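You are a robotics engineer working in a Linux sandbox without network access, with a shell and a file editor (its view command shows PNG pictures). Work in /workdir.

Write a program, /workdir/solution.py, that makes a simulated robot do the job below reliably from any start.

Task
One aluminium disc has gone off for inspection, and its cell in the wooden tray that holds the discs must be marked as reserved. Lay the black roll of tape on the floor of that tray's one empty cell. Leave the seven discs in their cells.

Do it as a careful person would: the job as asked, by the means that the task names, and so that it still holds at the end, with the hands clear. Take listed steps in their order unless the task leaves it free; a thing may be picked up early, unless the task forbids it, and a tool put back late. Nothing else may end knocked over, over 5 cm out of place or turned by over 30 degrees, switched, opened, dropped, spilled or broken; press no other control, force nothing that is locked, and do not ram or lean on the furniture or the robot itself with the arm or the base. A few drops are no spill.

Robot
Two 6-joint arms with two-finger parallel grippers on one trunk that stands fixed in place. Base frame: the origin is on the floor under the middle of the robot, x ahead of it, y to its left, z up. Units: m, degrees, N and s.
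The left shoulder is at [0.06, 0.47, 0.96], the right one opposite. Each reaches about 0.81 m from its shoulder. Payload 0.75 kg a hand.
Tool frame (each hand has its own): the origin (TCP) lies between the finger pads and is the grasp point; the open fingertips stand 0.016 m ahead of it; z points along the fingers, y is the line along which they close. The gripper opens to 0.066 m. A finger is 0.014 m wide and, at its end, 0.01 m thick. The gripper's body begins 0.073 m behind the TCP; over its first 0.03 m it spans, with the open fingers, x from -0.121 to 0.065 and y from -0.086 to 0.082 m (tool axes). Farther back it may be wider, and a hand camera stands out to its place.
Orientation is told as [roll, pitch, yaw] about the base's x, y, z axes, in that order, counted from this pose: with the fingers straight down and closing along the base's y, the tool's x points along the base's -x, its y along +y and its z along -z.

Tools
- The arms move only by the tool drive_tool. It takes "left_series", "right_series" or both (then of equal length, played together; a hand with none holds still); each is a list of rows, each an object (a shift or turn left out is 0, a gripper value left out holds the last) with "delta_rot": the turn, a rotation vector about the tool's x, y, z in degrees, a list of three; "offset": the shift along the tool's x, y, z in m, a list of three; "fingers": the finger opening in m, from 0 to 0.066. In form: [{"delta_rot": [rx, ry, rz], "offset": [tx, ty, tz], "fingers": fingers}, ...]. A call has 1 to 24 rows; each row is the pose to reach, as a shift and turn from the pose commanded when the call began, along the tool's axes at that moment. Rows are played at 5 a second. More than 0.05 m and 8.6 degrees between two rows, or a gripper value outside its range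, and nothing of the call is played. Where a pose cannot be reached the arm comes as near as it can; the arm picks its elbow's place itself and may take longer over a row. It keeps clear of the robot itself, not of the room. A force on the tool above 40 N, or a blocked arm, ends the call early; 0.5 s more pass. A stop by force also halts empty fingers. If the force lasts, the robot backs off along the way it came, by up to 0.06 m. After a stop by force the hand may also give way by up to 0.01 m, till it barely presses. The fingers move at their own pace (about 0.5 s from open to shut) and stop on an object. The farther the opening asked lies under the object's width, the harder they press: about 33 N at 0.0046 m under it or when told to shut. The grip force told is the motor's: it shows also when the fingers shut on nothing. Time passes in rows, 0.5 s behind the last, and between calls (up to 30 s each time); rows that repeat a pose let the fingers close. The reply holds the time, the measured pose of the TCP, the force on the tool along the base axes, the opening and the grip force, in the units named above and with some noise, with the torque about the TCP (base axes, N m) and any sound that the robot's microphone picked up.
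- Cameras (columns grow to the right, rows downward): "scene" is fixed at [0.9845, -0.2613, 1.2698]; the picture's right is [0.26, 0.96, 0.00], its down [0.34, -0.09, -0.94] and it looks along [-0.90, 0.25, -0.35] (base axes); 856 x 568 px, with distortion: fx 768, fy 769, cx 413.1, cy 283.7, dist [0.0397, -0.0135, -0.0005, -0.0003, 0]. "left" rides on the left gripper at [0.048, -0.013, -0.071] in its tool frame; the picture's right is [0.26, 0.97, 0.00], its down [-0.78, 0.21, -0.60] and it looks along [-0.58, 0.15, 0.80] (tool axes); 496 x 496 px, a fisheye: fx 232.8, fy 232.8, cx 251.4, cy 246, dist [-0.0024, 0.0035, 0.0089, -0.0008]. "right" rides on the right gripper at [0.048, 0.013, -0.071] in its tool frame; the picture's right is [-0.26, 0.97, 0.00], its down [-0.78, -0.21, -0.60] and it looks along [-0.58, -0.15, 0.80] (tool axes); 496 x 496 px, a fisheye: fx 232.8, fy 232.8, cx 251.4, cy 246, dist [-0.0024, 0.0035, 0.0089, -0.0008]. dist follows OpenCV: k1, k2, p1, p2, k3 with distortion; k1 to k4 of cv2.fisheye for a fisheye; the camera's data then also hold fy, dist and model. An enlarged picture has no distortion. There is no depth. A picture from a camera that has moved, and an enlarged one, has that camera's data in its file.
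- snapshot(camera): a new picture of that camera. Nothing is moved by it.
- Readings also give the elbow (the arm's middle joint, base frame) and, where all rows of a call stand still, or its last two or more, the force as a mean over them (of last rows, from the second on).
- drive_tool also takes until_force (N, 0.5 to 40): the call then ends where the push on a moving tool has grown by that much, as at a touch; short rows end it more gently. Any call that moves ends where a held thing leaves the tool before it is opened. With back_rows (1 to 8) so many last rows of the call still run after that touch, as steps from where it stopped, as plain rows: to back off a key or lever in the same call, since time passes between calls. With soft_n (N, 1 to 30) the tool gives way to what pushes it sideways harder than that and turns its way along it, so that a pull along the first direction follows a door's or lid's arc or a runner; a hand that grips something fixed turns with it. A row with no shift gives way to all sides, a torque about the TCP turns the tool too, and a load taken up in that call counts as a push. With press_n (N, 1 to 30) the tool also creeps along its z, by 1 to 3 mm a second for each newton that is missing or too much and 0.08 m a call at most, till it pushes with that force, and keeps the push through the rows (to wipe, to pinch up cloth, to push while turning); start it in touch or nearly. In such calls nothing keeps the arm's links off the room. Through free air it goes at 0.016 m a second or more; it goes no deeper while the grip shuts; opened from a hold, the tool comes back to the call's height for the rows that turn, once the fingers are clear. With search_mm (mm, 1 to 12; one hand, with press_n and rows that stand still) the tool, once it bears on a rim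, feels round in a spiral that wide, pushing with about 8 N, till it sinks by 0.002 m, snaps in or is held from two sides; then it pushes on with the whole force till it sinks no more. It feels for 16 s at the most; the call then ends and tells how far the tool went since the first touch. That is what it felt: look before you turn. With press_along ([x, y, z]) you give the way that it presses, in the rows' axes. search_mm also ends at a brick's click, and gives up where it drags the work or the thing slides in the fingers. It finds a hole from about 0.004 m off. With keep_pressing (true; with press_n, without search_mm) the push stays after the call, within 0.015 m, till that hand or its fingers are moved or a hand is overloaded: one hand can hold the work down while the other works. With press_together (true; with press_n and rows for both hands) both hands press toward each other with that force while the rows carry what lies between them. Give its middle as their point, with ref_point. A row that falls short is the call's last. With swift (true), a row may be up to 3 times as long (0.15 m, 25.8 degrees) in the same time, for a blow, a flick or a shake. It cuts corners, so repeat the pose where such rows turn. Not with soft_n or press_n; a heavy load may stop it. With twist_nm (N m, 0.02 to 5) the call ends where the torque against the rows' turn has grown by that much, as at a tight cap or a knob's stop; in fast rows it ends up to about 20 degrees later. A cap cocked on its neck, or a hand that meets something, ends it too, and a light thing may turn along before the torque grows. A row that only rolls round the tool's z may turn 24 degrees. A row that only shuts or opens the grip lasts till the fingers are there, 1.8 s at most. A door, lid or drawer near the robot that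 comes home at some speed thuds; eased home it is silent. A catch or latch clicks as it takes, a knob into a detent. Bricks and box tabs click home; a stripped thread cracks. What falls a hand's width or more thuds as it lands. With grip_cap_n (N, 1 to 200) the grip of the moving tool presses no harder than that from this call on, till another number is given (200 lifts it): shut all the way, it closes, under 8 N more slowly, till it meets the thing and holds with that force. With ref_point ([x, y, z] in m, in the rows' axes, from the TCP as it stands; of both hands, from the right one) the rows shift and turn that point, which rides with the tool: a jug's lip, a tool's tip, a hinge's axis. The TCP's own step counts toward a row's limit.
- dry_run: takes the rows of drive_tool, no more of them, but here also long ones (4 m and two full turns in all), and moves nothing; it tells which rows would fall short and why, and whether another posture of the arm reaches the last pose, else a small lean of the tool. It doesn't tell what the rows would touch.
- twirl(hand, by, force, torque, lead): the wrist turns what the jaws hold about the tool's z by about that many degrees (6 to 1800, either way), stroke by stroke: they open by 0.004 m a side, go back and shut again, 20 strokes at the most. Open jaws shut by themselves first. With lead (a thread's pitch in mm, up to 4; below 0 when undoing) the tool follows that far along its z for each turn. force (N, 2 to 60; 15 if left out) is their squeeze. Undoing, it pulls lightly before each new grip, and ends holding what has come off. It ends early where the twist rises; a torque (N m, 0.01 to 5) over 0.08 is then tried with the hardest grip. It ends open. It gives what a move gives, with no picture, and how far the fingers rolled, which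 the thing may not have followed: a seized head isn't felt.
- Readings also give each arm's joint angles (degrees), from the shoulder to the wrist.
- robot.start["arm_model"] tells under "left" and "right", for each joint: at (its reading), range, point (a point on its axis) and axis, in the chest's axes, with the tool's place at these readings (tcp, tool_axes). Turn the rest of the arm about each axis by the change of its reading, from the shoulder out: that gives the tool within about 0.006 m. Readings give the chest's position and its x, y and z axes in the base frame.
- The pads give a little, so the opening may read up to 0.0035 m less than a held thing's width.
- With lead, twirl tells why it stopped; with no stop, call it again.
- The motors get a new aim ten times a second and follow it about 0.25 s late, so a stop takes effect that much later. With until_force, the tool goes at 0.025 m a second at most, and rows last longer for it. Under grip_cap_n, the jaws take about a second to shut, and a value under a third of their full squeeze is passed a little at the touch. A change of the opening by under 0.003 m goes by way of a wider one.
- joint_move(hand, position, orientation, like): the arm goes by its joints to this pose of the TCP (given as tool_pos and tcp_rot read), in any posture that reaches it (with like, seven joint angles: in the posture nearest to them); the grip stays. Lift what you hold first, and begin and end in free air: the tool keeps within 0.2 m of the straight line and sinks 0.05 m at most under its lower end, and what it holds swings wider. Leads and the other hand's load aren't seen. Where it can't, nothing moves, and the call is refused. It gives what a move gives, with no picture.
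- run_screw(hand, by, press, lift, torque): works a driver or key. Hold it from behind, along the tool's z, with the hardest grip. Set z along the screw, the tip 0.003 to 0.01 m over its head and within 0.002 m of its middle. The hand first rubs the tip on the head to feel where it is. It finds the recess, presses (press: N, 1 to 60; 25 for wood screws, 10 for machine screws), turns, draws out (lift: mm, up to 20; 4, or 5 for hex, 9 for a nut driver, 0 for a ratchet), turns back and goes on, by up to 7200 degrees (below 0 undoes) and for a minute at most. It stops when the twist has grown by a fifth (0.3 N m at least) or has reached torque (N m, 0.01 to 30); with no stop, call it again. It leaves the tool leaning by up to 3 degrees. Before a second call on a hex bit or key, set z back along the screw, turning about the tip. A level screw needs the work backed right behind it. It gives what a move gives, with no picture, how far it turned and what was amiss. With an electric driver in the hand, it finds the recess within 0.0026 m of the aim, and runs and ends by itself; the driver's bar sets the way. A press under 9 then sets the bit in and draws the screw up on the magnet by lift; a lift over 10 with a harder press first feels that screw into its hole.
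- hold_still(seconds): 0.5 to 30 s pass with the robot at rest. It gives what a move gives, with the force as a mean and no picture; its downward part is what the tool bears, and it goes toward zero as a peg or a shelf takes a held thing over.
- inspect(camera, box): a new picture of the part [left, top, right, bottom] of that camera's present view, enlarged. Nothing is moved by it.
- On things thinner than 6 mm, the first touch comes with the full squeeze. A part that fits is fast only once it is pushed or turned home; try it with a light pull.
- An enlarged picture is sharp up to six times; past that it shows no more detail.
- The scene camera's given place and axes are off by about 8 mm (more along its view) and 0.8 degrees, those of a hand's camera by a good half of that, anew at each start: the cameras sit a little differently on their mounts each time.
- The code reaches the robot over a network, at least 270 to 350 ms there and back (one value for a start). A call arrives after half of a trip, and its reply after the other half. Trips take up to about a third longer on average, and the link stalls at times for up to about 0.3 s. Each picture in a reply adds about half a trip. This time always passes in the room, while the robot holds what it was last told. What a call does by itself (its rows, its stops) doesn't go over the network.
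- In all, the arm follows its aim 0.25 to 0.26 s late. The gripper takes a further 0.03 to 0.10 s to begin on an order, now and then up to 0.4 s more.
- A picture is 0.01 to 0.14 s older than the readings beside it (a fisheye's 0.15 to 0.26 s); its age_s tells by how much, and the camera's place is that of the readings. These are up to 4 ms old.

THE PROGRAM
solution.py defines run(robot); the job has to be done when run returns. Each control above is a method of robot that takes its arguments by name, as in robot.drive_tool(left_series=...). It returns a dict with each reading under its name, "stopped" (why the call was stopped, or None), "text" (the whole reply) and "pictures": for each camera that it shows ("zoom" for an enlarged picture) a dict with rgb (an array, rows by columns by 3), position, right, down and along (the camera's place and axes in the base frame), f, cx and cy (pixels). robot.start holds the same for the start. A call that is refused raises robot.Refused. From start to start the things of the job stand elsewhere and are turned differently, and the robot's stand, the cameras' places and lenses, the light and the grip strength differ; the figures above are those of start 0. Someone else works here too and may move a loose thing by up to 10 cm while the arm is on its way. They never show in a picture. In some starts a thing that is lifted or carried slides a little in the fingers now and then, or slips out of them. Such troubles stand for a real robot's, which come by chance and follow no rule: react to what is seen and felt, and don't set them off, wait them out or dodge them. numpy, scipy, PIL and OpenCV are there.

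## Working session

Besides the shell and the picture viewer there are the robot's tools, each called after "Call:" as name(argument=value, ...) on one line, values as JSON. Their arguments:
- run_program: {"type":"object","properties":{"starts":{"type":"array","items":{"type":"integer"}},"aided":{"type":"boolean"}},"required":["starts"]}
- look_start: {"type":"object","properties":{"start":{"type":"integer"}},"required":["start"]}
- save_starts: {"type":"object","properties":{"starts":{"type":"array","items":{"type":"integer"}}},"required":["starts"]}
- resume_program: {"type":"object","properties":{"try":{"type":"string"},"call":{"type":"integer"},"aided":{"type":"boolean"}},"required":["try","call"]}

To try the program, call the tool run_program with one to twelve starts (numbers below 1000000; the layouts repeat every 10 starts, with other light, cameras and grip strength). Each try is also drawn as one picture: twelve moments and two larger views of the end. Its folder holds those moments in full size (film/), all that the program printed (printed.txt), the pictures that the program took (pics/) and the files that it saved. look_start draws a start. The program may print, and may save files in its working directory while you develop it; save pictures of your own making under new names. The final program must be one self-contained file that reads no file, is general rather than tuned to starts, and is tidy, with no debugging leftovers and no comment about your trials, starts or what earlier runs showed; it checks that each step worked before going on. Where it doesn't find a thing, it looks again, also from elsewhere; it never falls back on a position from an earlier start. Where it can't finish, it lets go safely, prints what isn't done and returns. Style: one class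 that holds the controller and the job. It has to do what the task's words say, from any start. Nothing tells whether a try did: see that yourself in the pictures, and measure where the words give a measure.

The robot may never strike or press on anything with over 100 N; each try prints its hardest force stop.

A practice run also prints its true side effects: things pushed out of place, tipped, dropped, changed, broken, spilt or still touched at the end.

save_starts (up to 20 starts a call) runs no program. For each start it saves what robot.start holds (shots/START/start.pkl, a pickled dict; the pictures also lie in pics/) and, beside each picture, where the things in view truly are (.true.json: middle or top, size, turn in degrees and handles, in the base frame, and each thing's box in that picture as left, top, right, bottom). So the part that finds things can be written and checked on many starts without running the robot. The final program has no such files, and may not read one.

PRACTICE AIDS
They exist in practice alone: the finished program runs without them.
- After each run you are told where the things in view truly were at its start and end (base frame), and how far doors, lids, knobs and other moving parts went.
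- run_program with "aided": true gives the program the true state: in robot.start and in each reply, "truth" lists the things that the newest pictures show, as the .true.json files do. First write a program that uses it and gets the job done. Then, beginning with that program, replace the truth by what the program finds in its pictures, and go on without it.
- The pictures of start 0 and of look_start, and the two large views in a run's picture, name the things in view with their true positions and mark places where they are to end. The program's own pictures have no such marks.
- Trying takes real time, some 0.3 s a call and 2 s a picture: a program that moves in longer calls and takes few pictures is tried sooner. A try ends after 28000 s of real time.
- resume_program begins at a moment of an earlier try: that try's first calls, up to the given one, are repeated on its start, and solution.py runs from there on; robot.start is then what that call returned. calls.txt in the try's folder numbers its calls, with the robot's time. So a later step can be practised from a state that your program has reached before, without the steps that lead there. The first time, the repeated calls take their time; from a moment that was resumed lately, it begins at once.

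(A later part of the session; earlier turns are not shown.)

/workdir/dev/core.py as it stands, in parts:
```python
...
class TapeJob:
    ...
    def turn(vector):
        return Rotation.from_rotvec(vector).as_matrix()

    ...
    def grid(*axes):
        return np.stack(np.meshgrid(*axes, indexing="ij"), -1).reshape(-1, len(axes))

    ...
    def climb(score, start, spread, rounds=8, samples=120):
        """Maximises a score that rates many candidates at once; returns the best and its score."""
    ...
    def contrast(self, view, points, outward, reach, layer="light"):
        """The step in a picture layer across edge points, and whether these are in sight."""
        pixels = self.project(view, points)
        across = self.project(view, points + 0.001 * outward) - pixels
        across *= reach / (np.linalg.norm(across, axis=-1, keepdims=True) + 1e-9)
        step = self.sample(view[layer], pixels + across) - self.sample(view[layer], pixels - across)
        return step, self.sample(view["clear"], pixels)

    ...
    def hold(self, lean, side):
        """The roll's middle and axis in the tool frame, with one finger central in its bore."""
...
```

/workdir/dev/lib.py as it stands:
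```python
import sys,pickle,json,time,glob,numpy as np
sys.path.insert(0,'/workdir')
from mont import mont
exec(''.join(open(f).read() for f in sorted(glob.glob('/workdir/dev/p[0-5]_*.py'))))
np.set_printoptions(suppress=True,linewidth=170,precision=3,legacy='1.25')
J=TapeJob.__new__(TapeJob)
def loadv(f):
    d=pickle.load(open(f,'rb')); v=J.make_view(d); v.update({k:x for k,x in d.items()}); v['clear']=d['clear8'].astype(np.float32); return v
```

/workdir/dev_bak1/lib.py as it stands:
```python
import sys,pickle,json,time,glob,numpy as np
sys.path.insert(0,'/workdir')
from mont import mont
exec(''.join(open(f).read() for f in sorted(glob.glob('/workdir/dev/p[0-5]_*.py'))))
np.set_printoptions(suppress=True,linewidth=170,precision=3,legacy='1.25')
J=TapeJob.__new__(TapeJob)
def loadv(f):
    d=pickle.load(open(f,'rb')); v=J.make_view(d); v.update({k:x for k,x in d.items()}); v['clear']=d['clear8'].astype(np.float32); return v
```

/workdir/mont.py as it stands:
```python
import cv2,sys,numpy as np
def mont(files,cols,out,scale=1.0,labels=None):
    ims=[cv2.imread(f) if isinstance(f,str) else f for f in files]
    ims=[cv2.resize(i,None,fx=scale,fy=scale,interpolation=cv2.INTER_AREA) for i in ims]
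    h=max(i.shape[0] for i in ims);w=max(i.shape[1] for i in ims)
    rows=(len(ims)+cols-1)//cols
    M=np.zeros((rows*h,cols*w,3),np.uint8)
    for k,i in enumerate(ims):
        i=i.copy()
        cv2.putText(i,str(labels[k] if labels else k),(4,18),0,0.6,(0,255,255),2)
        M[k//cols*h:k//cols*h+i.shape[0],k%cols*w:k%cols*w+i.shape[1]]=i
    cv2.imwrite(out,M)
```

View /workdir/runs/010_start24/film.png

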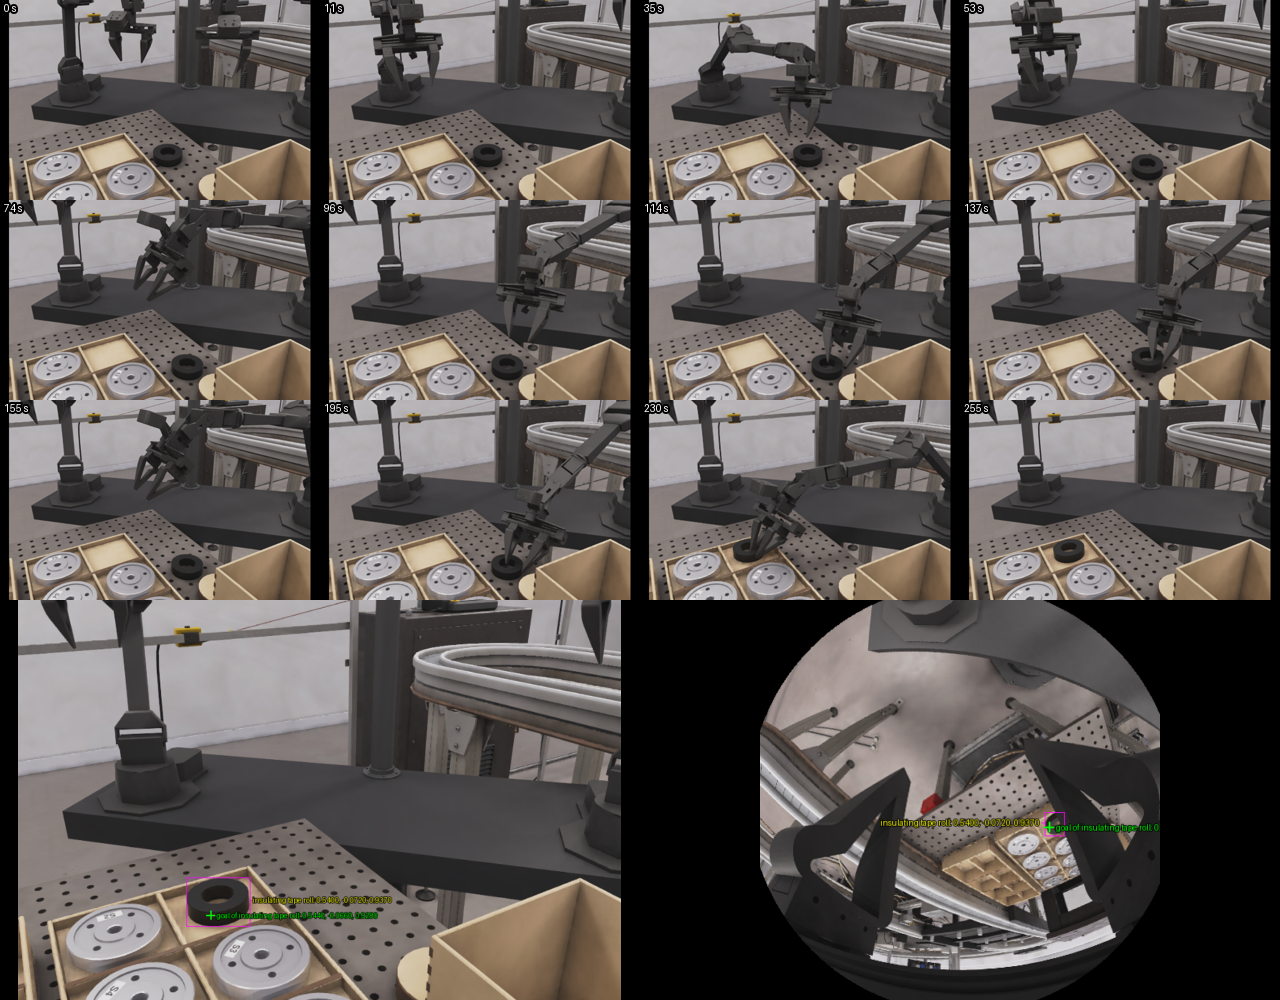

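```bash
cd /workdir && grep "#133" runs/010_start24/log.txt; grep -n "" runs/010_start24/calls.txt | sed -n 128,136p | cut -c1-400; cat dev/t_hold.py; cat dev/t_hold2.py; OMP_NUM_THREADS=1 python3 dev/t_hold.py 010_start24:10,15,16
```

```text
  drive #133 l 225.1 by [-1.  3. -3.] err [ -1.4  -0.2 -21.6] 1.8 F [-15.9, 19.6, -6.2] w 0.0195 stopped in row 2 (left hand): the force on the tool passed its limit at 40 N (the readings are from after the stop); the commanded pose is now the measured one
128:128 217.9 s snapshot
129:129 219.7 s drive_tool
130:130 221.1 s drive_tool
131:131 222.3 s drive_tool
132:132 223.6 s drive_tool
133:133 225.1 s drive_tool
134:134 225.4 s snapshot
135:135 227.8 s drive_tool
136:136 229.0 s drive_tool
from lib import *
ims=[];L=[]
for a in sys.argv[1:]:
    d,ks=a.split(':')
    for k in ks.split(','):
        v=loadv(f'runs/{d}/v{int(k):02d}.pkl'); p,R=v['tool']; t=v['truth']['insulating tape roll']
        iv=dict(v,p=v['lens'][0],R=v['lens'][1])
        q=R.T@(np.array(t['centre'])-p); q[1]=np.sign(q[1])*.0265
        h=J.fit_roll(iv,q,R.T@J.UP); im=v['rgb'][:,:,::-1].copy()
        im=(255*(im/255.)**.6).astype(np.uint8)
        for r,s in ((J.OUTER,1),(J.OUTER,-1),(J.INNER,1)):
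            for x in J.project(iv,J.circle(h,r)+s*h['n']*J.HEIGHT/2): cv2.circle(im,tuple(np.round(x).astype(int)),1,(0,0,255) if J.sample(v['clear'],x[None])[0]>.5 else (255,0,0),-1)
        ims.append(im[60:360,100:400]);L.append(f"{d[9:]}:{k} {h['score']:.2f}")
mont(ims,min(4,len(ims)),'m1.png',1.3,L)
from lib import *
from multiprocessing import Pool
def one(f):
    v=loadv(f); p,R=v['tool']; t=v['truth']['insulating tape roll']
    if not .011<v['opening']<.028: return
    iv=dict(v,p=v['lens'][0],R=v['lens'][1]); q=R.T@(np.array(t['centre'])-p); n=R.T@J.UP
    lean=np.degrees(np.arctan2(-n[0],-n[2])); held=J.hold(lean,np.sign(q[1])); out=[f[5:-4],'lean',round(lean),'tilt',t['tilt']]
    rng=np.random.default_rng(1)
    for k in range(4):
        h=dict(p=held['p']+(k>0)*rng.uniform(-1,1,3)*[.01,0,.007],n=J.turn([0,(k>0)*rng.uniform(-.4,.4),0])@held['n'])
        t0=time.time(); r=J.fit_hold(iv,h); out+=['|',(r['p']*1000).round(0),round(np.degrees(np.arctan2(-r['n'][0],-r['n'][2]))),round(np.degrees(np.arcsin(r['n'][1]))),round(float(r['score']),2)]
    return ' '.join(map(str,out+[round(time.time()-t0,1)]))
with Pool(2) as P:
    for o in P.imap(one,sys.argv[1:]):
        if o: print(o,flush=True)
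```

View /workdir/m1.png

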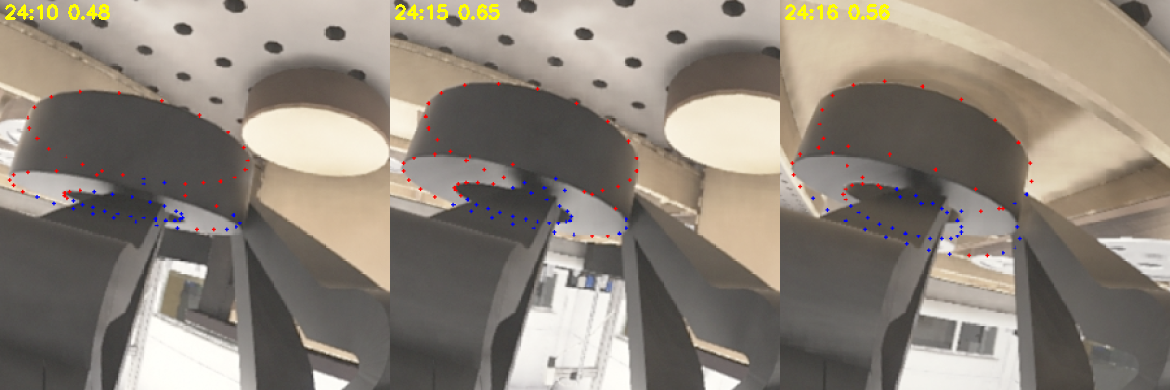

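```bash
cd /workdir && OMP_NUM_THREADS=1 python3 dev/t_hold2.py runs/010_start24/v*.pkl runs/010_start2[0-1679]/v*.pkl; cat dev/lib.py
```

```text
010_start24/v10 lean 51 tilt 1 | [  1. -25.  10.] 38 -6 0.4 | [  1. -26.  10.] 38 -6 0.4 | [  5. -25.  11.] 49 0 0.56 | [  5. -23.   7.] 47 -3 0.46 0.6
010_start24/v15 lean 50 tilt 4 | [  5. -25.  13.] 46 -2 0.68 | [  5. -25.  14.] 46 -2 0.69 | [  5. -25.  13.] 46 -2 0.68 | [  5. -25.  13.] 46 -2 0.68 0.5
010_start24/v16 lean 44 tilt 2 | [  5. -26.  14.] 46 -1 0.68 | [  5. -25.  14.] 46 -1 0.68 | [  5. -25.  13.] 45 -2 0.68 | [  3. -24.  11.] 39 -5 0.57 0.4
010_start20/v07 lean 15 tilt 1 | [  1. -26.  15.] 13 0 0.84 | [  1. -26.  15.] 13 0 0.84 | [  0. -27.  16.] 13 0 0.84 | [  0. -27.  16.] 13 0 0.84 0.5
010_start20/v08 lean 12 tilt 1 | [  1. -27.  14.] 12 -1 0.7 | [  1. -27.  16.] 14 1 0.69 | [  1. -25.   8.] 6 11 0.63 | [  1. -25.   8.] 6 11 0.62 0.4
010_start21/v04 lean 33 tilt 1 | [ 3. 26. 15.] 31 0 0.72 | [ 4. 26. 15.] 31 0 0.72 | [ 3. 26. 15.] 31 0 0.72 | [ 3. 26. 15.] 31 0 0.72 0.5
010_start21/v05 lean 30 tilt 2 | [ 3. 27. 17.] 32 -1 0.72 | [ 4. 27. 17.] 32 0 0.72 | [ 4. 27. 17.] 32 -1 0.72 | [ 3. 27. 15.] 30 -4 0.61 0.4
010_start26/v04 lean 25 tilt 0 | [ 3. 26. 14.] 26 0 0.88 | [ 3. 26. 14.] 26 0 0.88 | [ 2. 26. 14.] 26 0 0.88 | [ 2. 26. 14.] 26 0 0.88 0.5
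010_start26/v05 lean 23 tilt 2 | [ 2. 27. 14.] 25 0 0.75 | [ 3. 26. 14.] 26 0 0.75 | [ 2. 27. 14.] 25 0 0.75 | [ 2. 27. 14.] 26 0 0.75 0.6
010_start27/v08 lean 31 tilt 1 | [ 2. 26. 13.] 31 -1 0.87 | [ 2. 26. 14.] 31 -1 0.87 | [ 2. 26. 14.] 31 -2 0.87 | [ 2. 26. 14.] 31 -2 0.87 0.6
010_start27/v09 lean 32 tilt 2 | [ 2. 26. 14.] 32 -1 0.82 | [ 2. 26. 14.] 32 -2 0.82 | [ 2. 26. 14.] 32 -1 0.82 | [ 2. 26. 14.] 31 -2 0.82 0.6
010_start29/v09 lean 2 tilt 0 | [ 1. 26.  8.] 2 2 0.82 | [ 1. 26.  9.] 2 1 0.82 | [ 1. 26.  9.] 1 1 0.82 | [ 1. 26.  8.] 2 2 0.82 0.6
010_start29/v10 lean 2 tilt 1 | [ 1. 26.  9.] 1 -1 0.8 | [ 1. 26.  9.] 1 -1 0.8 | [ 1. 26.  9.] 1 -1 0.8 | [ 1. 26.  9.] 2 1 0.79 0.5
import sys,pickle,json,time,glob,numpy as np
sys.path.insert(0,'/workdir')
from mont import mont
exec(''.join(open(f).read() for f in sorted(glob.glob('/workdir/dev/p[0-5]_*.py'))))
np.set_printoptions(suppress=True,linewidth=170,precision=3,legacy='1.25')
J=TapeJob.__new__(TapeJob)
def loadv(f):
    d=pickle.load(open(f,'rb')); v=J.make_view(d); v.update({k:x for k,x in d.items()}); v['clear']=d['clear8'].astype(np.float32); return v
```

```bash
cd /workdir && cat > dev/t_gloss.py <<'EOF'
from lib import *
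from multiprocessing import Pool
class G(TapeJob):
    mode=0
    def roll_score(self, view, middles, normals, reach, count=48):
        normals = normals * np.sign(((view["p"] - middles) * normals).sum(-1, keepdims=True))
        first = np.cross(normals, [0.61, 0.79, 0.05])
        first /= np.linalg.norm(first, axis=-1, keepdims=True)
        angles = np.linspace(0, 2 * np.pi, count, endpoint=False)[:, None]
        out = first[:, None] * np.cos(angles) + np.cross(normals, first)[:, None] * np.sin(angles)
        rise = normals[:, None] * self.HEIGHT
        top = middles[:, None] + rise / 2
        rim = top + out * (self.OUTER - 0.0003)
        facing = ((view["p"] - rim) * out).sum(-1) > 0
        outline, seen_outline = self.contrast(view, rim - rise * facing[..., None], out, reach)
        if self.mode: outline=np.where(facing,outline,np.abs(outline))
        shoulder, seen_shoulder = self.contrast(view, rim, out, reach)
        bore, seen_bore = self.contrast(view, top + out * self.INNER, out, reach)
        seen_shoulder = 0.5 * seen_shoulder * facing
        total = (np.tanh(outline / 0.5) * seen_outline
                 + np.tanh(np.abs(shoulder) / 0.3) * seen_shoulder
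                 + 0.5 * np.tanh(np.abs(bore) / 0.3) * seen_bore).sum(-1)
        weight = (seen_outline + seen_shoulder + 0.5 * seen_bore).sum(-1)
        return total / np.maximum(weight, 0.8 * count)
    def fit_hold2(self, view, held):
        wall=np.sign(held["p"][1]) * 0.026
        def pose(t):
            return np.c_[t[:,0],wall+t[:,3],t[:,1]], np.c_[-np.sin(t[:,2]),t[:,4],-np.cos(t[:,2])]/np.hypot(1,t[:,4:5])
        def score(t,reach):
            return self.roll_score(view,*pose(t),reach)-(t[:,3]/0.01)**2-(t[:,4]/0.3)**2
        lean=np.arctan2(-held["n"][0], -held["n"][2])
        tries=self.grid(held["p"][0]+np.arange(-0.016,0.017,0.004),held["p"][2]+np.arange(-0.008,0.021,0.004),lean+np.radians(np.arange(-40,41,8)),[0],[0])
        s=score(tries,8)
        fits=[]
        for best in np.r_[[[held["p"][0],held["p"][2],lean,0,0]],tries[np.argsort(-s)[:4]]]:
            for reach,sp,rounds in ((4,.0025,4),(1.5,.001,6)):
                best,sc=self.climb(lambda t:score(t,reach),best,sp*np.array([1,1,30,.4,15]),rounds,100)
            fits.append((sc,best))
        sc,best=max(fits,key=lambda f:f[0])
        p,n=pose(best[None]); return dict(p=p[0],n=n[0],score=sc)
K=G.__new__(G)
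def one(f):
    v=loadv(f)
    if 'lens' not in v or not .011<v['opening']<.028: return
    p,R=v['tool']; t=v['truth']['insulating tape roll']
    iv=dict(v,p=v['lens'][0],R=v['lens'][1]); q=R.T@(np.array(t['centre'])-p); n=R.T@J.UP
    lean=np.degrees(np.arctan2(-n[0],-n[2])); held=J.hold(lean,np.sign(q[1])); out=[f[5:-4],'lean',round(lean),'tilt',t['tilt']]
    for mode,fn in ((0,K.fit_hold),(1,K.fit_hold),(0,K.fit_hold2),(1,K.fit_hold2)):
        K.mode=mode; rng=np.random.default_rng(1); rs=[]
        for k in range(5):
            h=dict(p=held['p']+(k>0)*rng.uniform(-1,1,3)*[.01,0,.007],n=J.turn([0,(k>0)*rng.uniform(-.4,.4),0])@held['n'])
            r=fn(iv,h); rs.append([*r['p']*1000,np.degrees(np.arctan2(-r['n'][0],-r['n'][2])),np.degrees(np.arcsin(r['n'][1])),r['score']])
        rs=np.array(rs); out+=['|',rs[0,[0,2,3]].round().astype(int),'sp',np.ptp(rs[:,:3],axis=0).max().round().astype(int),np.ptp(rs[:,3]).round().astype(int),rs[:,5].min().round(2)]
    return ' '.join(map(str,out))
if __name__=='__main__':
  with Pool(2) as P:
    for o in P.imap(one,sys.argv[1:]):
        if o: print(o,flush=True)
EOF
time OMP_NUM_THREADS=1 python3 dev/t_gloss.py runs/010_*/v*.pkl runs/009_*/v*.pkl runs/008_*/v*.pkl
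```

```text
010_start20/v07 lean 15 tilt 1 | [ 1 15 13] sp 0 0 0.84 | [ 1 15 13] sp 0 0 0.84 | [ 1 15 13] sp 0 0 0.84 | [ 1 15 13] sp 0 0 0.84
010_start20/v08 lean 12 tilt 1 | [ 1 14 12] sp 8 8 0.62 | [ 0 16 13] sp 1 1 0.77 | [ 1 14 12] sp 1 1 0.69 | [ 0 15 12] sp 1 1 0.77
010_start21/v04 lean 33 tilt 1 | [ 3 15 31] sp 0 0 0.72 | [ 4 16 32] sp 0 1 0.73 | [ 3 15 31] sp 0 0 0.72 | [ 3 16 32] sp 0 0 0.74
010_start21/v05 lean 30 tilt 2 | [ 3 17 32] sp 2 3 0.61 | [ 4 17 32] sp 1 2 0.71 | [ 4 17 32] sp 0 0 0.72 | [ 4 17 32] sp 0 0 0.72
010_start24/v10 lean 51 tilt 1 | [ 1 10 38] sp 5 11 0.4 | [ 6 11 50] sp 2 2 0.56 | [ 6 12 51] sp 1 2 0.55 | [ 6 11 50] sp 0 0 0.63
010_start24/v15 lean 50 tilt 4 | [ 5 13 46] sp 0 0 0.68 | [ 5 12 45] sp 2 0 0.68 | [ 5 14 46] sp 0 0 0.68 | [ 5 14 46] sp 0 0 0.68
010_start24/v16 lean 44 tilt 2 | [ 5 14 46] sp 4 7 0.57 | [ 5 14 45] sp 0 1 0.7 | [ 5 14 46] sp 0 0 0.69 | [ 5 14 46] sp 0 0 0.73
010_start26/v04 lean 25 tilt 0 | [ 3 14 26] sp 0 0 0.88 | [ 3 14 26] sp 0 0 0.88 | [ 3 14 26] sp 0 0 0.88 | [ 3 14 26] sp 0 0 0.88
010_start26/v05 lean 23 tilt 2 | [ 2 14 25] sp 0 0 0.75 | [ 2 14 25] sp 0 0 0.75 | [ 2 14 26] sp 0 0 0.75 | [ 2 14 26] sp 0 0 0.75
010_start27/v08 lean 31 tilt 1 | [ 2 13 31] sp 0 0 0.87 | [ 2 13 31] sp 0 0 0.87 | [ 2 14 32] sp 0 0 0.87 | [ 2 14 32] sp 0 0 0.87
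010_start27/v09 lean 32 tilt 2 | [ 2 14 32] sp 0 0 0.82 | [ 3 13 32] sp 0 0 0.82 | [ 2 14 32] sp 0 0 0.82 | [ 2 14 32] sp 0 0 0.82
010_start29/v09 lean 2 tilt 0 | [1 8 2] sp 0 0 0.82 | [1 9 3] sp 0 0 0.84 | [1 9 1] sp 0 0 0.81 | [1 9 3] sp 0 0 0.84
010_start29/v10 lean 2 tilt 1 | [1 9 1] sp 0 2 0.79 | [1 9 1] sp 0 1 0.8 | [1 9 1] sp 0 0 0.8 | [1 9 1] sp 0 0 0.8
009_start11/v09 lean 37 tilt 0 | [ 5 13 37] sp 0 0 0.8 | [ 4 13 36] sp 0 0 0.82 | [ 5 13 37] sp 0 0 0.8 | [ 4 13 37] sp 0 0 0.82
009_start11/v10 lean 37 tilt 1 | [ 5 13 37] sp 0 0 0.8 | [ 5 13 37] sp 1 0 0.8 | [ 5 13 37] sp 0 0 0.8 | [ 5 13 37] sp 0 0 0.8
009_start12/v04 lean 0 tilt 2 | [ 0 11 -4] sp 1 0 0.75 | [ 0 11 -4] sp 1 0 0.8 | [ 0 11 -4] sp 0 0 0.76 | [ 0 11 -4] sp 0 0 0.8
009_start12/v05 lean 2 tilt 5 | [ 0 11 -3] sp 1 1 0.76 | [ 0 11 -2] sp 1 1 0.77 | [ 0 11 -3] sp 0 1 0.76 | [ 0 10 -3] sp 0 0 0.77
009_start13/v04 lean 9 tilt 1 | [ 0 13  9] sp 0 2 0.77 | [ 0 13  9] sp 0 3 0.77 | [ 0 13  9] sp 0 3 0.76 | [ 0 13  9] sp 0 3 0.76
009_start13/v05 lean 10 tilt 2 | [ 0 13  7] sp 0 0 0.78 | [ 0 12  7] sp 0 0 0.79 | [ 0 12  7] sp 0 0 0.78 | [ 0 12  7] sp 0 0 0.78
009_start14/v04 lean 42 tilt 1 | [ 3 10 41] sp 0 0 0.69 | [ 3 10 41] sp 0 0 0.69 | [ 3 10 41] sp 0 0 0.69 | [ 3 10 41] sp 0 0 0.69
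009_start14/v05 lean 47 tilt 6 | [ 3 10 41] sp 0 0 0.7 | [ 3 10 40] sp 0 0 0.71 | [ 3 10 40] sp 0 0 0.71 | [ 3 10 40] sp 0 0 0.71
009_start14/v06 lean 38 tilt 2 | [ 3 10 40] sp 0 0 0.75 | [ 3 10 40] sp 1 1 0.75 | [ 3 10 40] sp 0 0 0.75 | [ 3 10 39] sp 1 1 0.75
009_start15/v09 lean 52 tilt 1 | [ 6 11 51] sp 6 8 0.58 | [ 6 10 50] sp 1 1 0.69 | [ 6 12 51] sp 5 5 0.52 | [ 6 11 50] sp 1 0 0.68
009_start15/v10 lean 48 tilt 4 | [ 6 12 50] sp 1 0 0.62 | [ 7 15 54] sp 3 4 0.52 | [ 6 13 50] sp 0 0 0.62 | [ 6 12 50] sp 0 0 0.63
009_start18/v09 lean 10 tilt 0 | [ 1 12 10] sp 0 1 0.78 | [ 1 12 11] sp 1 1 0.79 | [ 1 12 11] sp 0 0 0.78 | [ 1 12 11] sp 0 0 0.8
009_start18/v10 lean 9 tilt 2 | [ 1 12 11] sp 2 3 0.74 | [ 1 12 11] sp 1 3 0.75 | [ 1 12 11] sp 2 4 0.75 | [ 1 12 11] sp 2 4 0.75
008_start10/v04 lean -1 tilt 1 | [ 0 15 -1] sp 0 0 0.75 | [ 0 15  0] sp 0 1 0.76 | [ 0 15  0] sp 0 0 0.74 | [ 0 15  0] sp 0 1 0.75
008_start10/v05 lean 0 tilt 2 | [ 0 15 -2] sp 0 0 0.79 | [ 0 15 -2] sp 1 1 0.79 | [ 0 15 -1] sp 0 0 0.79 | [ 0 14 -2] sp 0 0 0.79
008_start10/v10 lean -1 tilt 1 | [ 0 11  0] sp 0 0 0.74 | [ 0 11  0] sp 0 1 0.74 | [ 0 11  0] sp 0 0 0.74 | [ 0 11  0] sp 0 0 0.74
008_start10/v11 lean -1 tilt 1 | [ 0 11 -2] sp 0 0 0.75 | [ 0 11 -2] sp 0 0 0.75 | [ 0 11 -2] sp 0 0 0.75 | [ 0 11 -2] sp 0 0 0.75
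008_start12/v04 lean 1 tilt 1 | [ 0 12 -1] sp 1 1 0.81 | [ 0 11 -1] sp 0 1 0.84 | [ 0 11 -2] sp 0 0 0.81 | [ 0 11 -1] sp 1 1 0.81
008_start12/v09 lean 1 tilt 0 | [ 1 11 -2] sp 2 2 0.81 | [ 1 13  0] sp 0 0 0.85 | [ 1 11 -2] sp 0 0 0.84 | [ 1 12 -1] sp 1 1 0.84
008_start12/v15 lean 6 tilt 0 | [ 1 13  6] sp 0 0 0.79 | [ 1 13  6] sp 1 0 0.79 | [ 1 13  6] sp 0 0 0.78 | [ 1 13  6] sp 0 0 0.78
008_start12/v16 lean 6 tilt 2 | [ 1 14  8] sp 1 2 0.73 | [ 1 12  6] sp 1 1 0.77 | [ 1 12  6] sp 0 1 0.77 | [ 1 12  7] sp 0 0 0.77
008_start12/v21 lean 7 tilt 0 | [ 1 13  6] sp 1 1 0.76 | [ 1 13  6] sp 3 3 0.75 | [ 1 13  6] sp 0 0 0.75 | [ 1 13  6] sp 0 0 0.75
008_start12/v22 lean -5 tilt 22 | [ 1 13  7] sp 1 2 0.84 | [ 1 13  7] sp 1 1 0.84 | [ 1 13  5] sp 0 0 0.84 | [ 1 13  5] sp 0 0 0.84
008_start12/v27 lean 6 tilt 0 | [ 0 12  3] sp 4 5 0.67 | [ 0 13  6] sp 2 4 0.7 | [ 0 14  6] sp 0 0 0.7 | [ 1 14  7] sp 0 0 0.75
008_start12/v32 lean 5 tilt 0 | [ 0 10  5] sp 6 6 0.58 | [ 0 10  6] sp 0 0 0.75 | [ 0 10  6] sp 1 1 0.66 | [ 0 10  6] sp 0 0 0.75
008_start12/v33 lean 7 tilt 2 | [ 0 10  6] sp 1 2 0.8 | [ 0 10  6] sp 1 2 0.8 | [ 0 10  4] sp 0 0 0.79 | [ 0 10  4] sp 0 0 0.79
008_start12/v38 lean 6 tilt 0 | [ 1 13  7] sp 1 0 0.83 | [ 1 14  7] sp 2 5 0.82 | [ 1 13  7] sp 0 0 0.83 | [ 1 13  7] sp 1 1 0.84
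008_start12/v43 lean 5 tilt 0 | [ 1 13  7] sp 2 2 0.82 | [ 1 13  6] sp 1 1 0.82 | [ 1 13  6] sp 2 2 0.82 | [ 1 12  6] sp 0 0 0.84
008_start12/v48 lean 6 tilt 1 | [ 1 12  6] sp 1 1 0.8 | [ 1 12  7] sp 2 1 0.83 | [ 1 12  6] sp 1 0 0.8 | [ 1 12  6] sp 0 0 0.84
008_start12/v49 lean -5 tilt 19 | [ 1 12  6] sp 1 2 0.83 | [ 1 12  6] sp 1 2 0.83 | [ 1 12  6] sp 0 2 0.82 | [ 1 12  6] sp 0 2 0.82
008_start12/v54 lean 6 tilt 1 | [ 0 12  5] sp 1 1 0.75 | [ 1 11  6] sp 2 1 0.8 | [ 1 11  6] sp 0 0 0.78 | [ 1 11  6] sp 0 0 0.83
008_start13/v04 lean 10 tilt 0 | [ 0 13 10] sp 0 1 0.78 | [ 0 13  9] sp 0 1 0.78 | [ 0 13 10] sp 0 2 0.78 | [ 0 13 10] sp 0 2 0.78
008_start13/v05 lean 11 tilt 2 | [ 0 13  8] sp 0 1 0.82 | [ 0 13  8] sp 0 0 0.82 | [ 0 13  8] sp 0 1 0.82 | [ 0 13  8] sp 0 0 0.82
008_start13/v10 lean 9 tilt 1 | [1 9 9] sp 1 2 0.74 | [ 1  9 11] sp 1 2 0.75 | [ 1  9 11] sp 0 2 0.75 | [1 9 9] sp 0 1 0.75
008_start13/v11 lean 12 tilt 2 | [1 9 9] sp 0 1 0.74 | [0 9 8] sp 0 0 0.74 | [1 9 9] sp 0 1 0.74 | [0 9 9] sp 0 1 0.74
008_start13/v16 lean 11 tilt 1 | [ 1 13  8] sp 1 1 0.79 | [ 1 13  8] sp 1 1 0.79 | [ 1 13  8] sp 0 0 0.79 | [ 1 13  8] sp 0 0 0.79
008_start13/v17 lean 9 tilt 1 | [ 1 14  9] sp 0 0 0.81 | [ 1 14  9] sp 0 0 0.81 | [ 1 14  9] sp 0 1 0.8 | [ 1 14  9] sp 0 1 0.8
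008_start13/v22 lean 11 tilt 1 | [ 0 15  8] sp 0 0 0.75 | [ 0 15  9] sp 1 0 0.75 | [ 0 15  9] sp 0 0 0.74 | [ 0 15  9] sp 0 1 0.74
008_start13/v23 lean 8 tilt 2 | [ 0 15  9] sp 0 1 0.82 | [ 0 14  8] sp 0 0 0.82 | [ 0 14  8] sp 0 0 0.81 | [ 0 14  8] sp 0 0 0.81
008_start13/v28 lean 10 tilt 0 | [ 1 13 10] sp 1 1 0.76 | [ 1 14  8] sp 0 0 0.77 | [ 1 14 11] sp 0 0 0.75 | [ 1 14  8] sp 0 0 0.76
008_start13/v29 lean 12 tilt 3 | [ 1 13  8] sp 0 0 0.8 | [ 1 13  8] sp 0 0 0.8 | [ 1 14  9] sp 0 0 0.79 | [ 1 14  9] sp 0 0 0.79
008_start13/v34 lean 11 tilt 1 | [ 1 15 11] sp 0 0 0.81 | [ 0 15 11] sp 0 0 0.81 | [ 1 14 11] sp 0 0 0.8 | [ 1 15 11] sp 0 0 0.8
008_start13/v35 lean 12 tilt 2 | [ 1 14  9] sp 0 0 0.81 | [ 1 14  9] sp 0 0 0.81 | [ 1 14  9] sp 0 0 0.81 | [ 1 14  9] sp 0 0 0.81
008_start13/v40 lean 15 tilt 0 | [ 1 13 16] sp 0 0 0.8 | [ 1 13 15] sp 0 0 0.82 | [ 1 13 16] sp 0 0 0.79 | [ 0 13 15] sp 0 0 0.82
008_start13/v41 lean 17 tilt 3 | [ 0 13 16] sp 0 0 0.78 | [ 1 13 16] sp 0 0 0.78 | [ 1 12 16] sp 0 0 0.78 | [ 1 13 15] sp 0 0 0.78
008_start13/v46 lean 15 tilt 0 | [ 1 15 15] sp 0 1 0.74 | [ 1 15 15] sp 1 1 0.75 | [ 1 14 15] sp 1 0 0.74 | [ 1 14 15] sp 1 0 0.74
008_start13/v47 lean 15 tilt 2 | [ 1 15 15] sp 0 0 0.77 | [ 1 15 15] sp 1 2 0.78 | [ 1 15 15] sp 0 0 0.77 | [ 1 15 15] sp 0 0 0.79
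008_start13/v52 lean 16 tilt 0 | [ 1 14 15] sp 0 3 0.75 | [ 1 15 16] sp 0 0 0.79 | [ 1 14 16] sp 0 1 0.75 | [ 1 14 16] sp 0 0 0.78
008_start13/v58 lean 15 tilt 0 | [ 1 15 16] sp 0 0 0.77 | [ 1 15 16] sp 0 0 0.79 | [ 1 15 16] sp 0 0 0.76 | [ 1 15 16] sp 0 0 0.78
008_start14/v04 lean 40 tilt 0 | [ 4 14 39] sp 0 1 0.73 | [ 4 14 39] sp 0 0 0.73 | [ 4 14 39] sp 0 0 0.73 | [ 4 14 39] sp 0 0 0.73
008_start14/v13 lean 50 tilt 5 | [ 5 13 46] sp 0 0 0.6 | [ 5 13 45] sp 0 0 0.72 | [ 5 13 46] sp 0 0 0.59 | [ 5 13 45] sp 0 0 0.71
008_start14/v14 lean 37 tilt 8 | [ 5 13 45] sp 1 0 0.69 | [ 5 12 45] sp 1 0 0.69 | [ 5 13 45] sp 0 0 0.66 | [ 5 13 45] sp 0 0 0.68
008_start16/v08 lean 25 tilt 0 | [ 2 16 25] sp 1 0 0.71 | [ 2 15 25] sp 0 1 0.75 | [ 2 15 25] sp 2 4 0.68 | [ 2 15 24] sp 0 0 0.75
008_start16/v09 lean 25 tilt 1 | [ 3 15 25] sp 0 1 0.74 | [ 3 15 25] sp 0 0 0.77 | [ 3 15 25] sp 0 0 0.74 | [ 3 15 25] sp 0 0 0.77
008_start17/v08 lean 15 tilt 1 | [ 1 13 16] sp 1 1 0.75 | [ 1 13 15] sp 0 0 0.81 | [ 1 13 16] sp 0 0 0.76 | [ 1 13 16] sp 0 0 0.81
008_start17/v09 lean 15 tilt 1 | [ 1 14 16] sp 1 1 0.78 | [ 1 13 15] sp 1 1 0.77 | [ 1 13 16] sp 0 0 0.78 | [ 1 13 16] sp 0 1 0.78
008_start17/v14 lean 15 tilt 4 | [ 1 15 11] sp 0 1 0.77 | [ 1 14 11] sp 0 1 0.79 | [ 1 15 12] sp 0 0 0.76 | [ 1 15 11] sp 0 2 0.76
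008_start17/v15 lean 13 tilt 2 | [ 1 14 10] sp 1 1 0.78 | [ 1 14 10] sp 0 0 0.8 | [ 1 14 10] sp 0 0 0.76 | [ 1 14 10] sp 0 0 0.77
008_start17/v20 lean 17 tilt 3 | [ 1 15 15] sp 3 4 0.66 | [ 1 14 15] sp 1 1 0.78 | [ 1 14 15] sp 0 0 0.68 | [ 0 14 14] sp 1 1 0.78
008_start17/v21 lean 14 tilt 1 | [ 1 14 15] sp 0 1 0.8 | [ 1 14 15] sp 0 1 0.8 | [ 1 14 15] sp 0 1 0.8 | [ 1 14 15] sp 0 1 0.8
008_start18/v04 lean 10 tilt 0 | [ 0 13 11] sp 0 1 0.73 | [ 0 13 11] sp 1 2 0.73 | [ 0 13 11] sp 0 0 0.74 | [ 0 12 11] sp 1 1 0.74
008_start18/v05 lean 11 tilt 1 | [ 0 12  8] sp 0 0 0.77 | [ 0 12  9] sp 0 0 0.77 | [ 0 12  9] sp 0 0 0.77 | [ 0 12  9] sp 0 0 0.77
008_start18/v10 lean 12 tilt 1 | [ 1 14 13] sp 0 0 0.76 | [ 0 14 12] sp 0 1 0.78 | [ 1 14 13] sp 0 0 0.75 | [ 0 14 12] sp 0 0 0.78
008_start18/v11 lean 12 tilt 1 | [ 1 14 12] sp 0 3 0.77 | [ 0 14 10] sp 0 2 0.77 | [ 1 14 12] sp 0 0 0.77 | [ 1 14 10] sp 0 3 0.77
008_start18/v16 lean 10 tilt 0 | [ 0 15 11] sp 0 0 0.75 | [ 0 15 11] sp 0 0 0.76 | [ 0 14 11] sp 0 0 0.75 | [ 0 15 11] sp 0 0 0.75
008_start18/v17 lean 10 tilt 1 | [ 0 14  9] sp 0 0 0.78 | [ 0 14  9] sp 0 0 0.78 | [ 0 14  9] sp 0 0 0.77 | [ 0 14  9] sp 0 0 0.77
008_start18/v25 lean 10 tilt 0 | [ 1 11 10] sp 1 1 0.69 | [ 0 13 10] sp 0 0 0.76 | [ 1 13 11] sp 0 0 0.71 | [ 0 14 11] sp 1 0 0.74
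008_start18/v26 lean 12 tilt 2 | [ 1 13  9] sp 1 1 0.71 | [ 1 13  9] sp 2 1 0.73 | [ 1 13  9] sp 0 0 0.72 | [ 1 13  9] sp 0 0 0.75
008_start18/v31 lean 10 tilt 1 | [ 1 12  9] sp 1 2 0.69 | [ 0 13 10] sp 1 1 0.75 | [ 1 12 11] sp 0 1 0.69 | [ 0 14 11] sp 0 1 0.75
008_start18/v32 lean 6 tilt 5 | [ 1 12  9] sp 0 0 0.81 | [ 1 12  9] sp 0 0 0.81 | [ 1 12  9] sp 0 0 0.8 | [ 1 12  9] sp 0 0 0.8
008_start18/v37 lean 10 tilt 1 | [ 0 12 10] sp 1 1 0.68 | [ 0 13  9] sp 0 0 0.73 | [ 0 13 10] sp 4 1 0.61 | [ 0 15 10] sp 0 0 0.73
008_start18/v38 lean 13 tilt 7 | [ 0 13  9] sp 0 1 0.8 | [ 0 14  8] sp 0 0 0.8 | [ 0 13  9] sp 0 0 0.78 | [ 0 14  9] sp 0 0 0.79
008_start18/v43 lean 10 tilt 0 | [ 0 11  7] sp 0 1 0.71 | [ 0 11  7] sp 2 3 0.71 | [ 0 12 10] sp 0 0 0.7 | [ 0 13 10] sp 2 0 0.71
008_start18/v44 lean 11 tilt 4 | [ 0 12  8] sp 0 0 0.78 | [ 0 12  8] sp 0 0 0.79 | [ 0 12  8] sp 0 0 0.77 | [ 0 12  8] sp 0 0 0.77
008_start18/v49 lean 10 tilt 0 | [ 0  9 11] sp 0 0 0.79 | [ 0  9 11] sp 0 0 0.79 | [ 0  9 11] sp 0 0 0.79 | [ 0  9 11] sp 0 0 0.79
008_start18/v50 lean 10 tilt 1 | [ 0 10 11] sp 0 0 0.75 | [ 0 10 11] sp 1 0 0.75 | [ 0  9 11] sp 0 3 0.74 | [ 0 10 11] sp 0 0 0.75
008_start18/v55 lean 12 tilt 0 | [ 1 12 12] sp 1 0 0.71 | [ 1 14 12] sp 0 1 0.75 | [ 1 13 12] sp 0 0 0.7 | [ 1 14 13] sp 0 0 0.76
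008_start18/v56 lean 10 tilt 5 | [ 1 14 10] sp 0 0 0.8 | [ 1 14 10] sp 0 0 0.8 | [ 1 14 10] sp 0 0 0.8 | [ 1 14 10] sp 0 0 0.8
008_start19/v04 lean 0 tilt 0 | [ 1 12 -1] sp 0 1 0.83 | [ 0 12 -1] sp 0 0 0.84 | [ 1 12 -1] sp 0 0 0.84 | [ 0 12 -1] sp 0 1 0.84
008_start19/v05 lean -1 tilt 1 | [ 0 12  0] sp 0 0 0.87 | [ 0 12  0] sp 0 0 0.87 | [ 0 12  0] sp 0 0 0.87 | [ 0 12  0] sp 0 0 0.87
008_start19/v10 lean 1 tilt 0 | [ 1 13  0] sp 0 1 0.87 | [ 1 13  0] sp 1 5 0.79 | [ 1 13  0] sp 0 0 0.87 | [ 1 13  0] sp 0 0 0.87
008_start19/v11 lean 0 tilt 1 | [ 1 13  0] sp 1 1 0.77 | [ 1 13  0] sp 0 1 0.87 | [ 1 13  0] sp 0 0 0.88 | [ 1 13  0] sp 0 0 0.88
real	8m0.042s
user	15m26.194s
sys	0m5.991s
```

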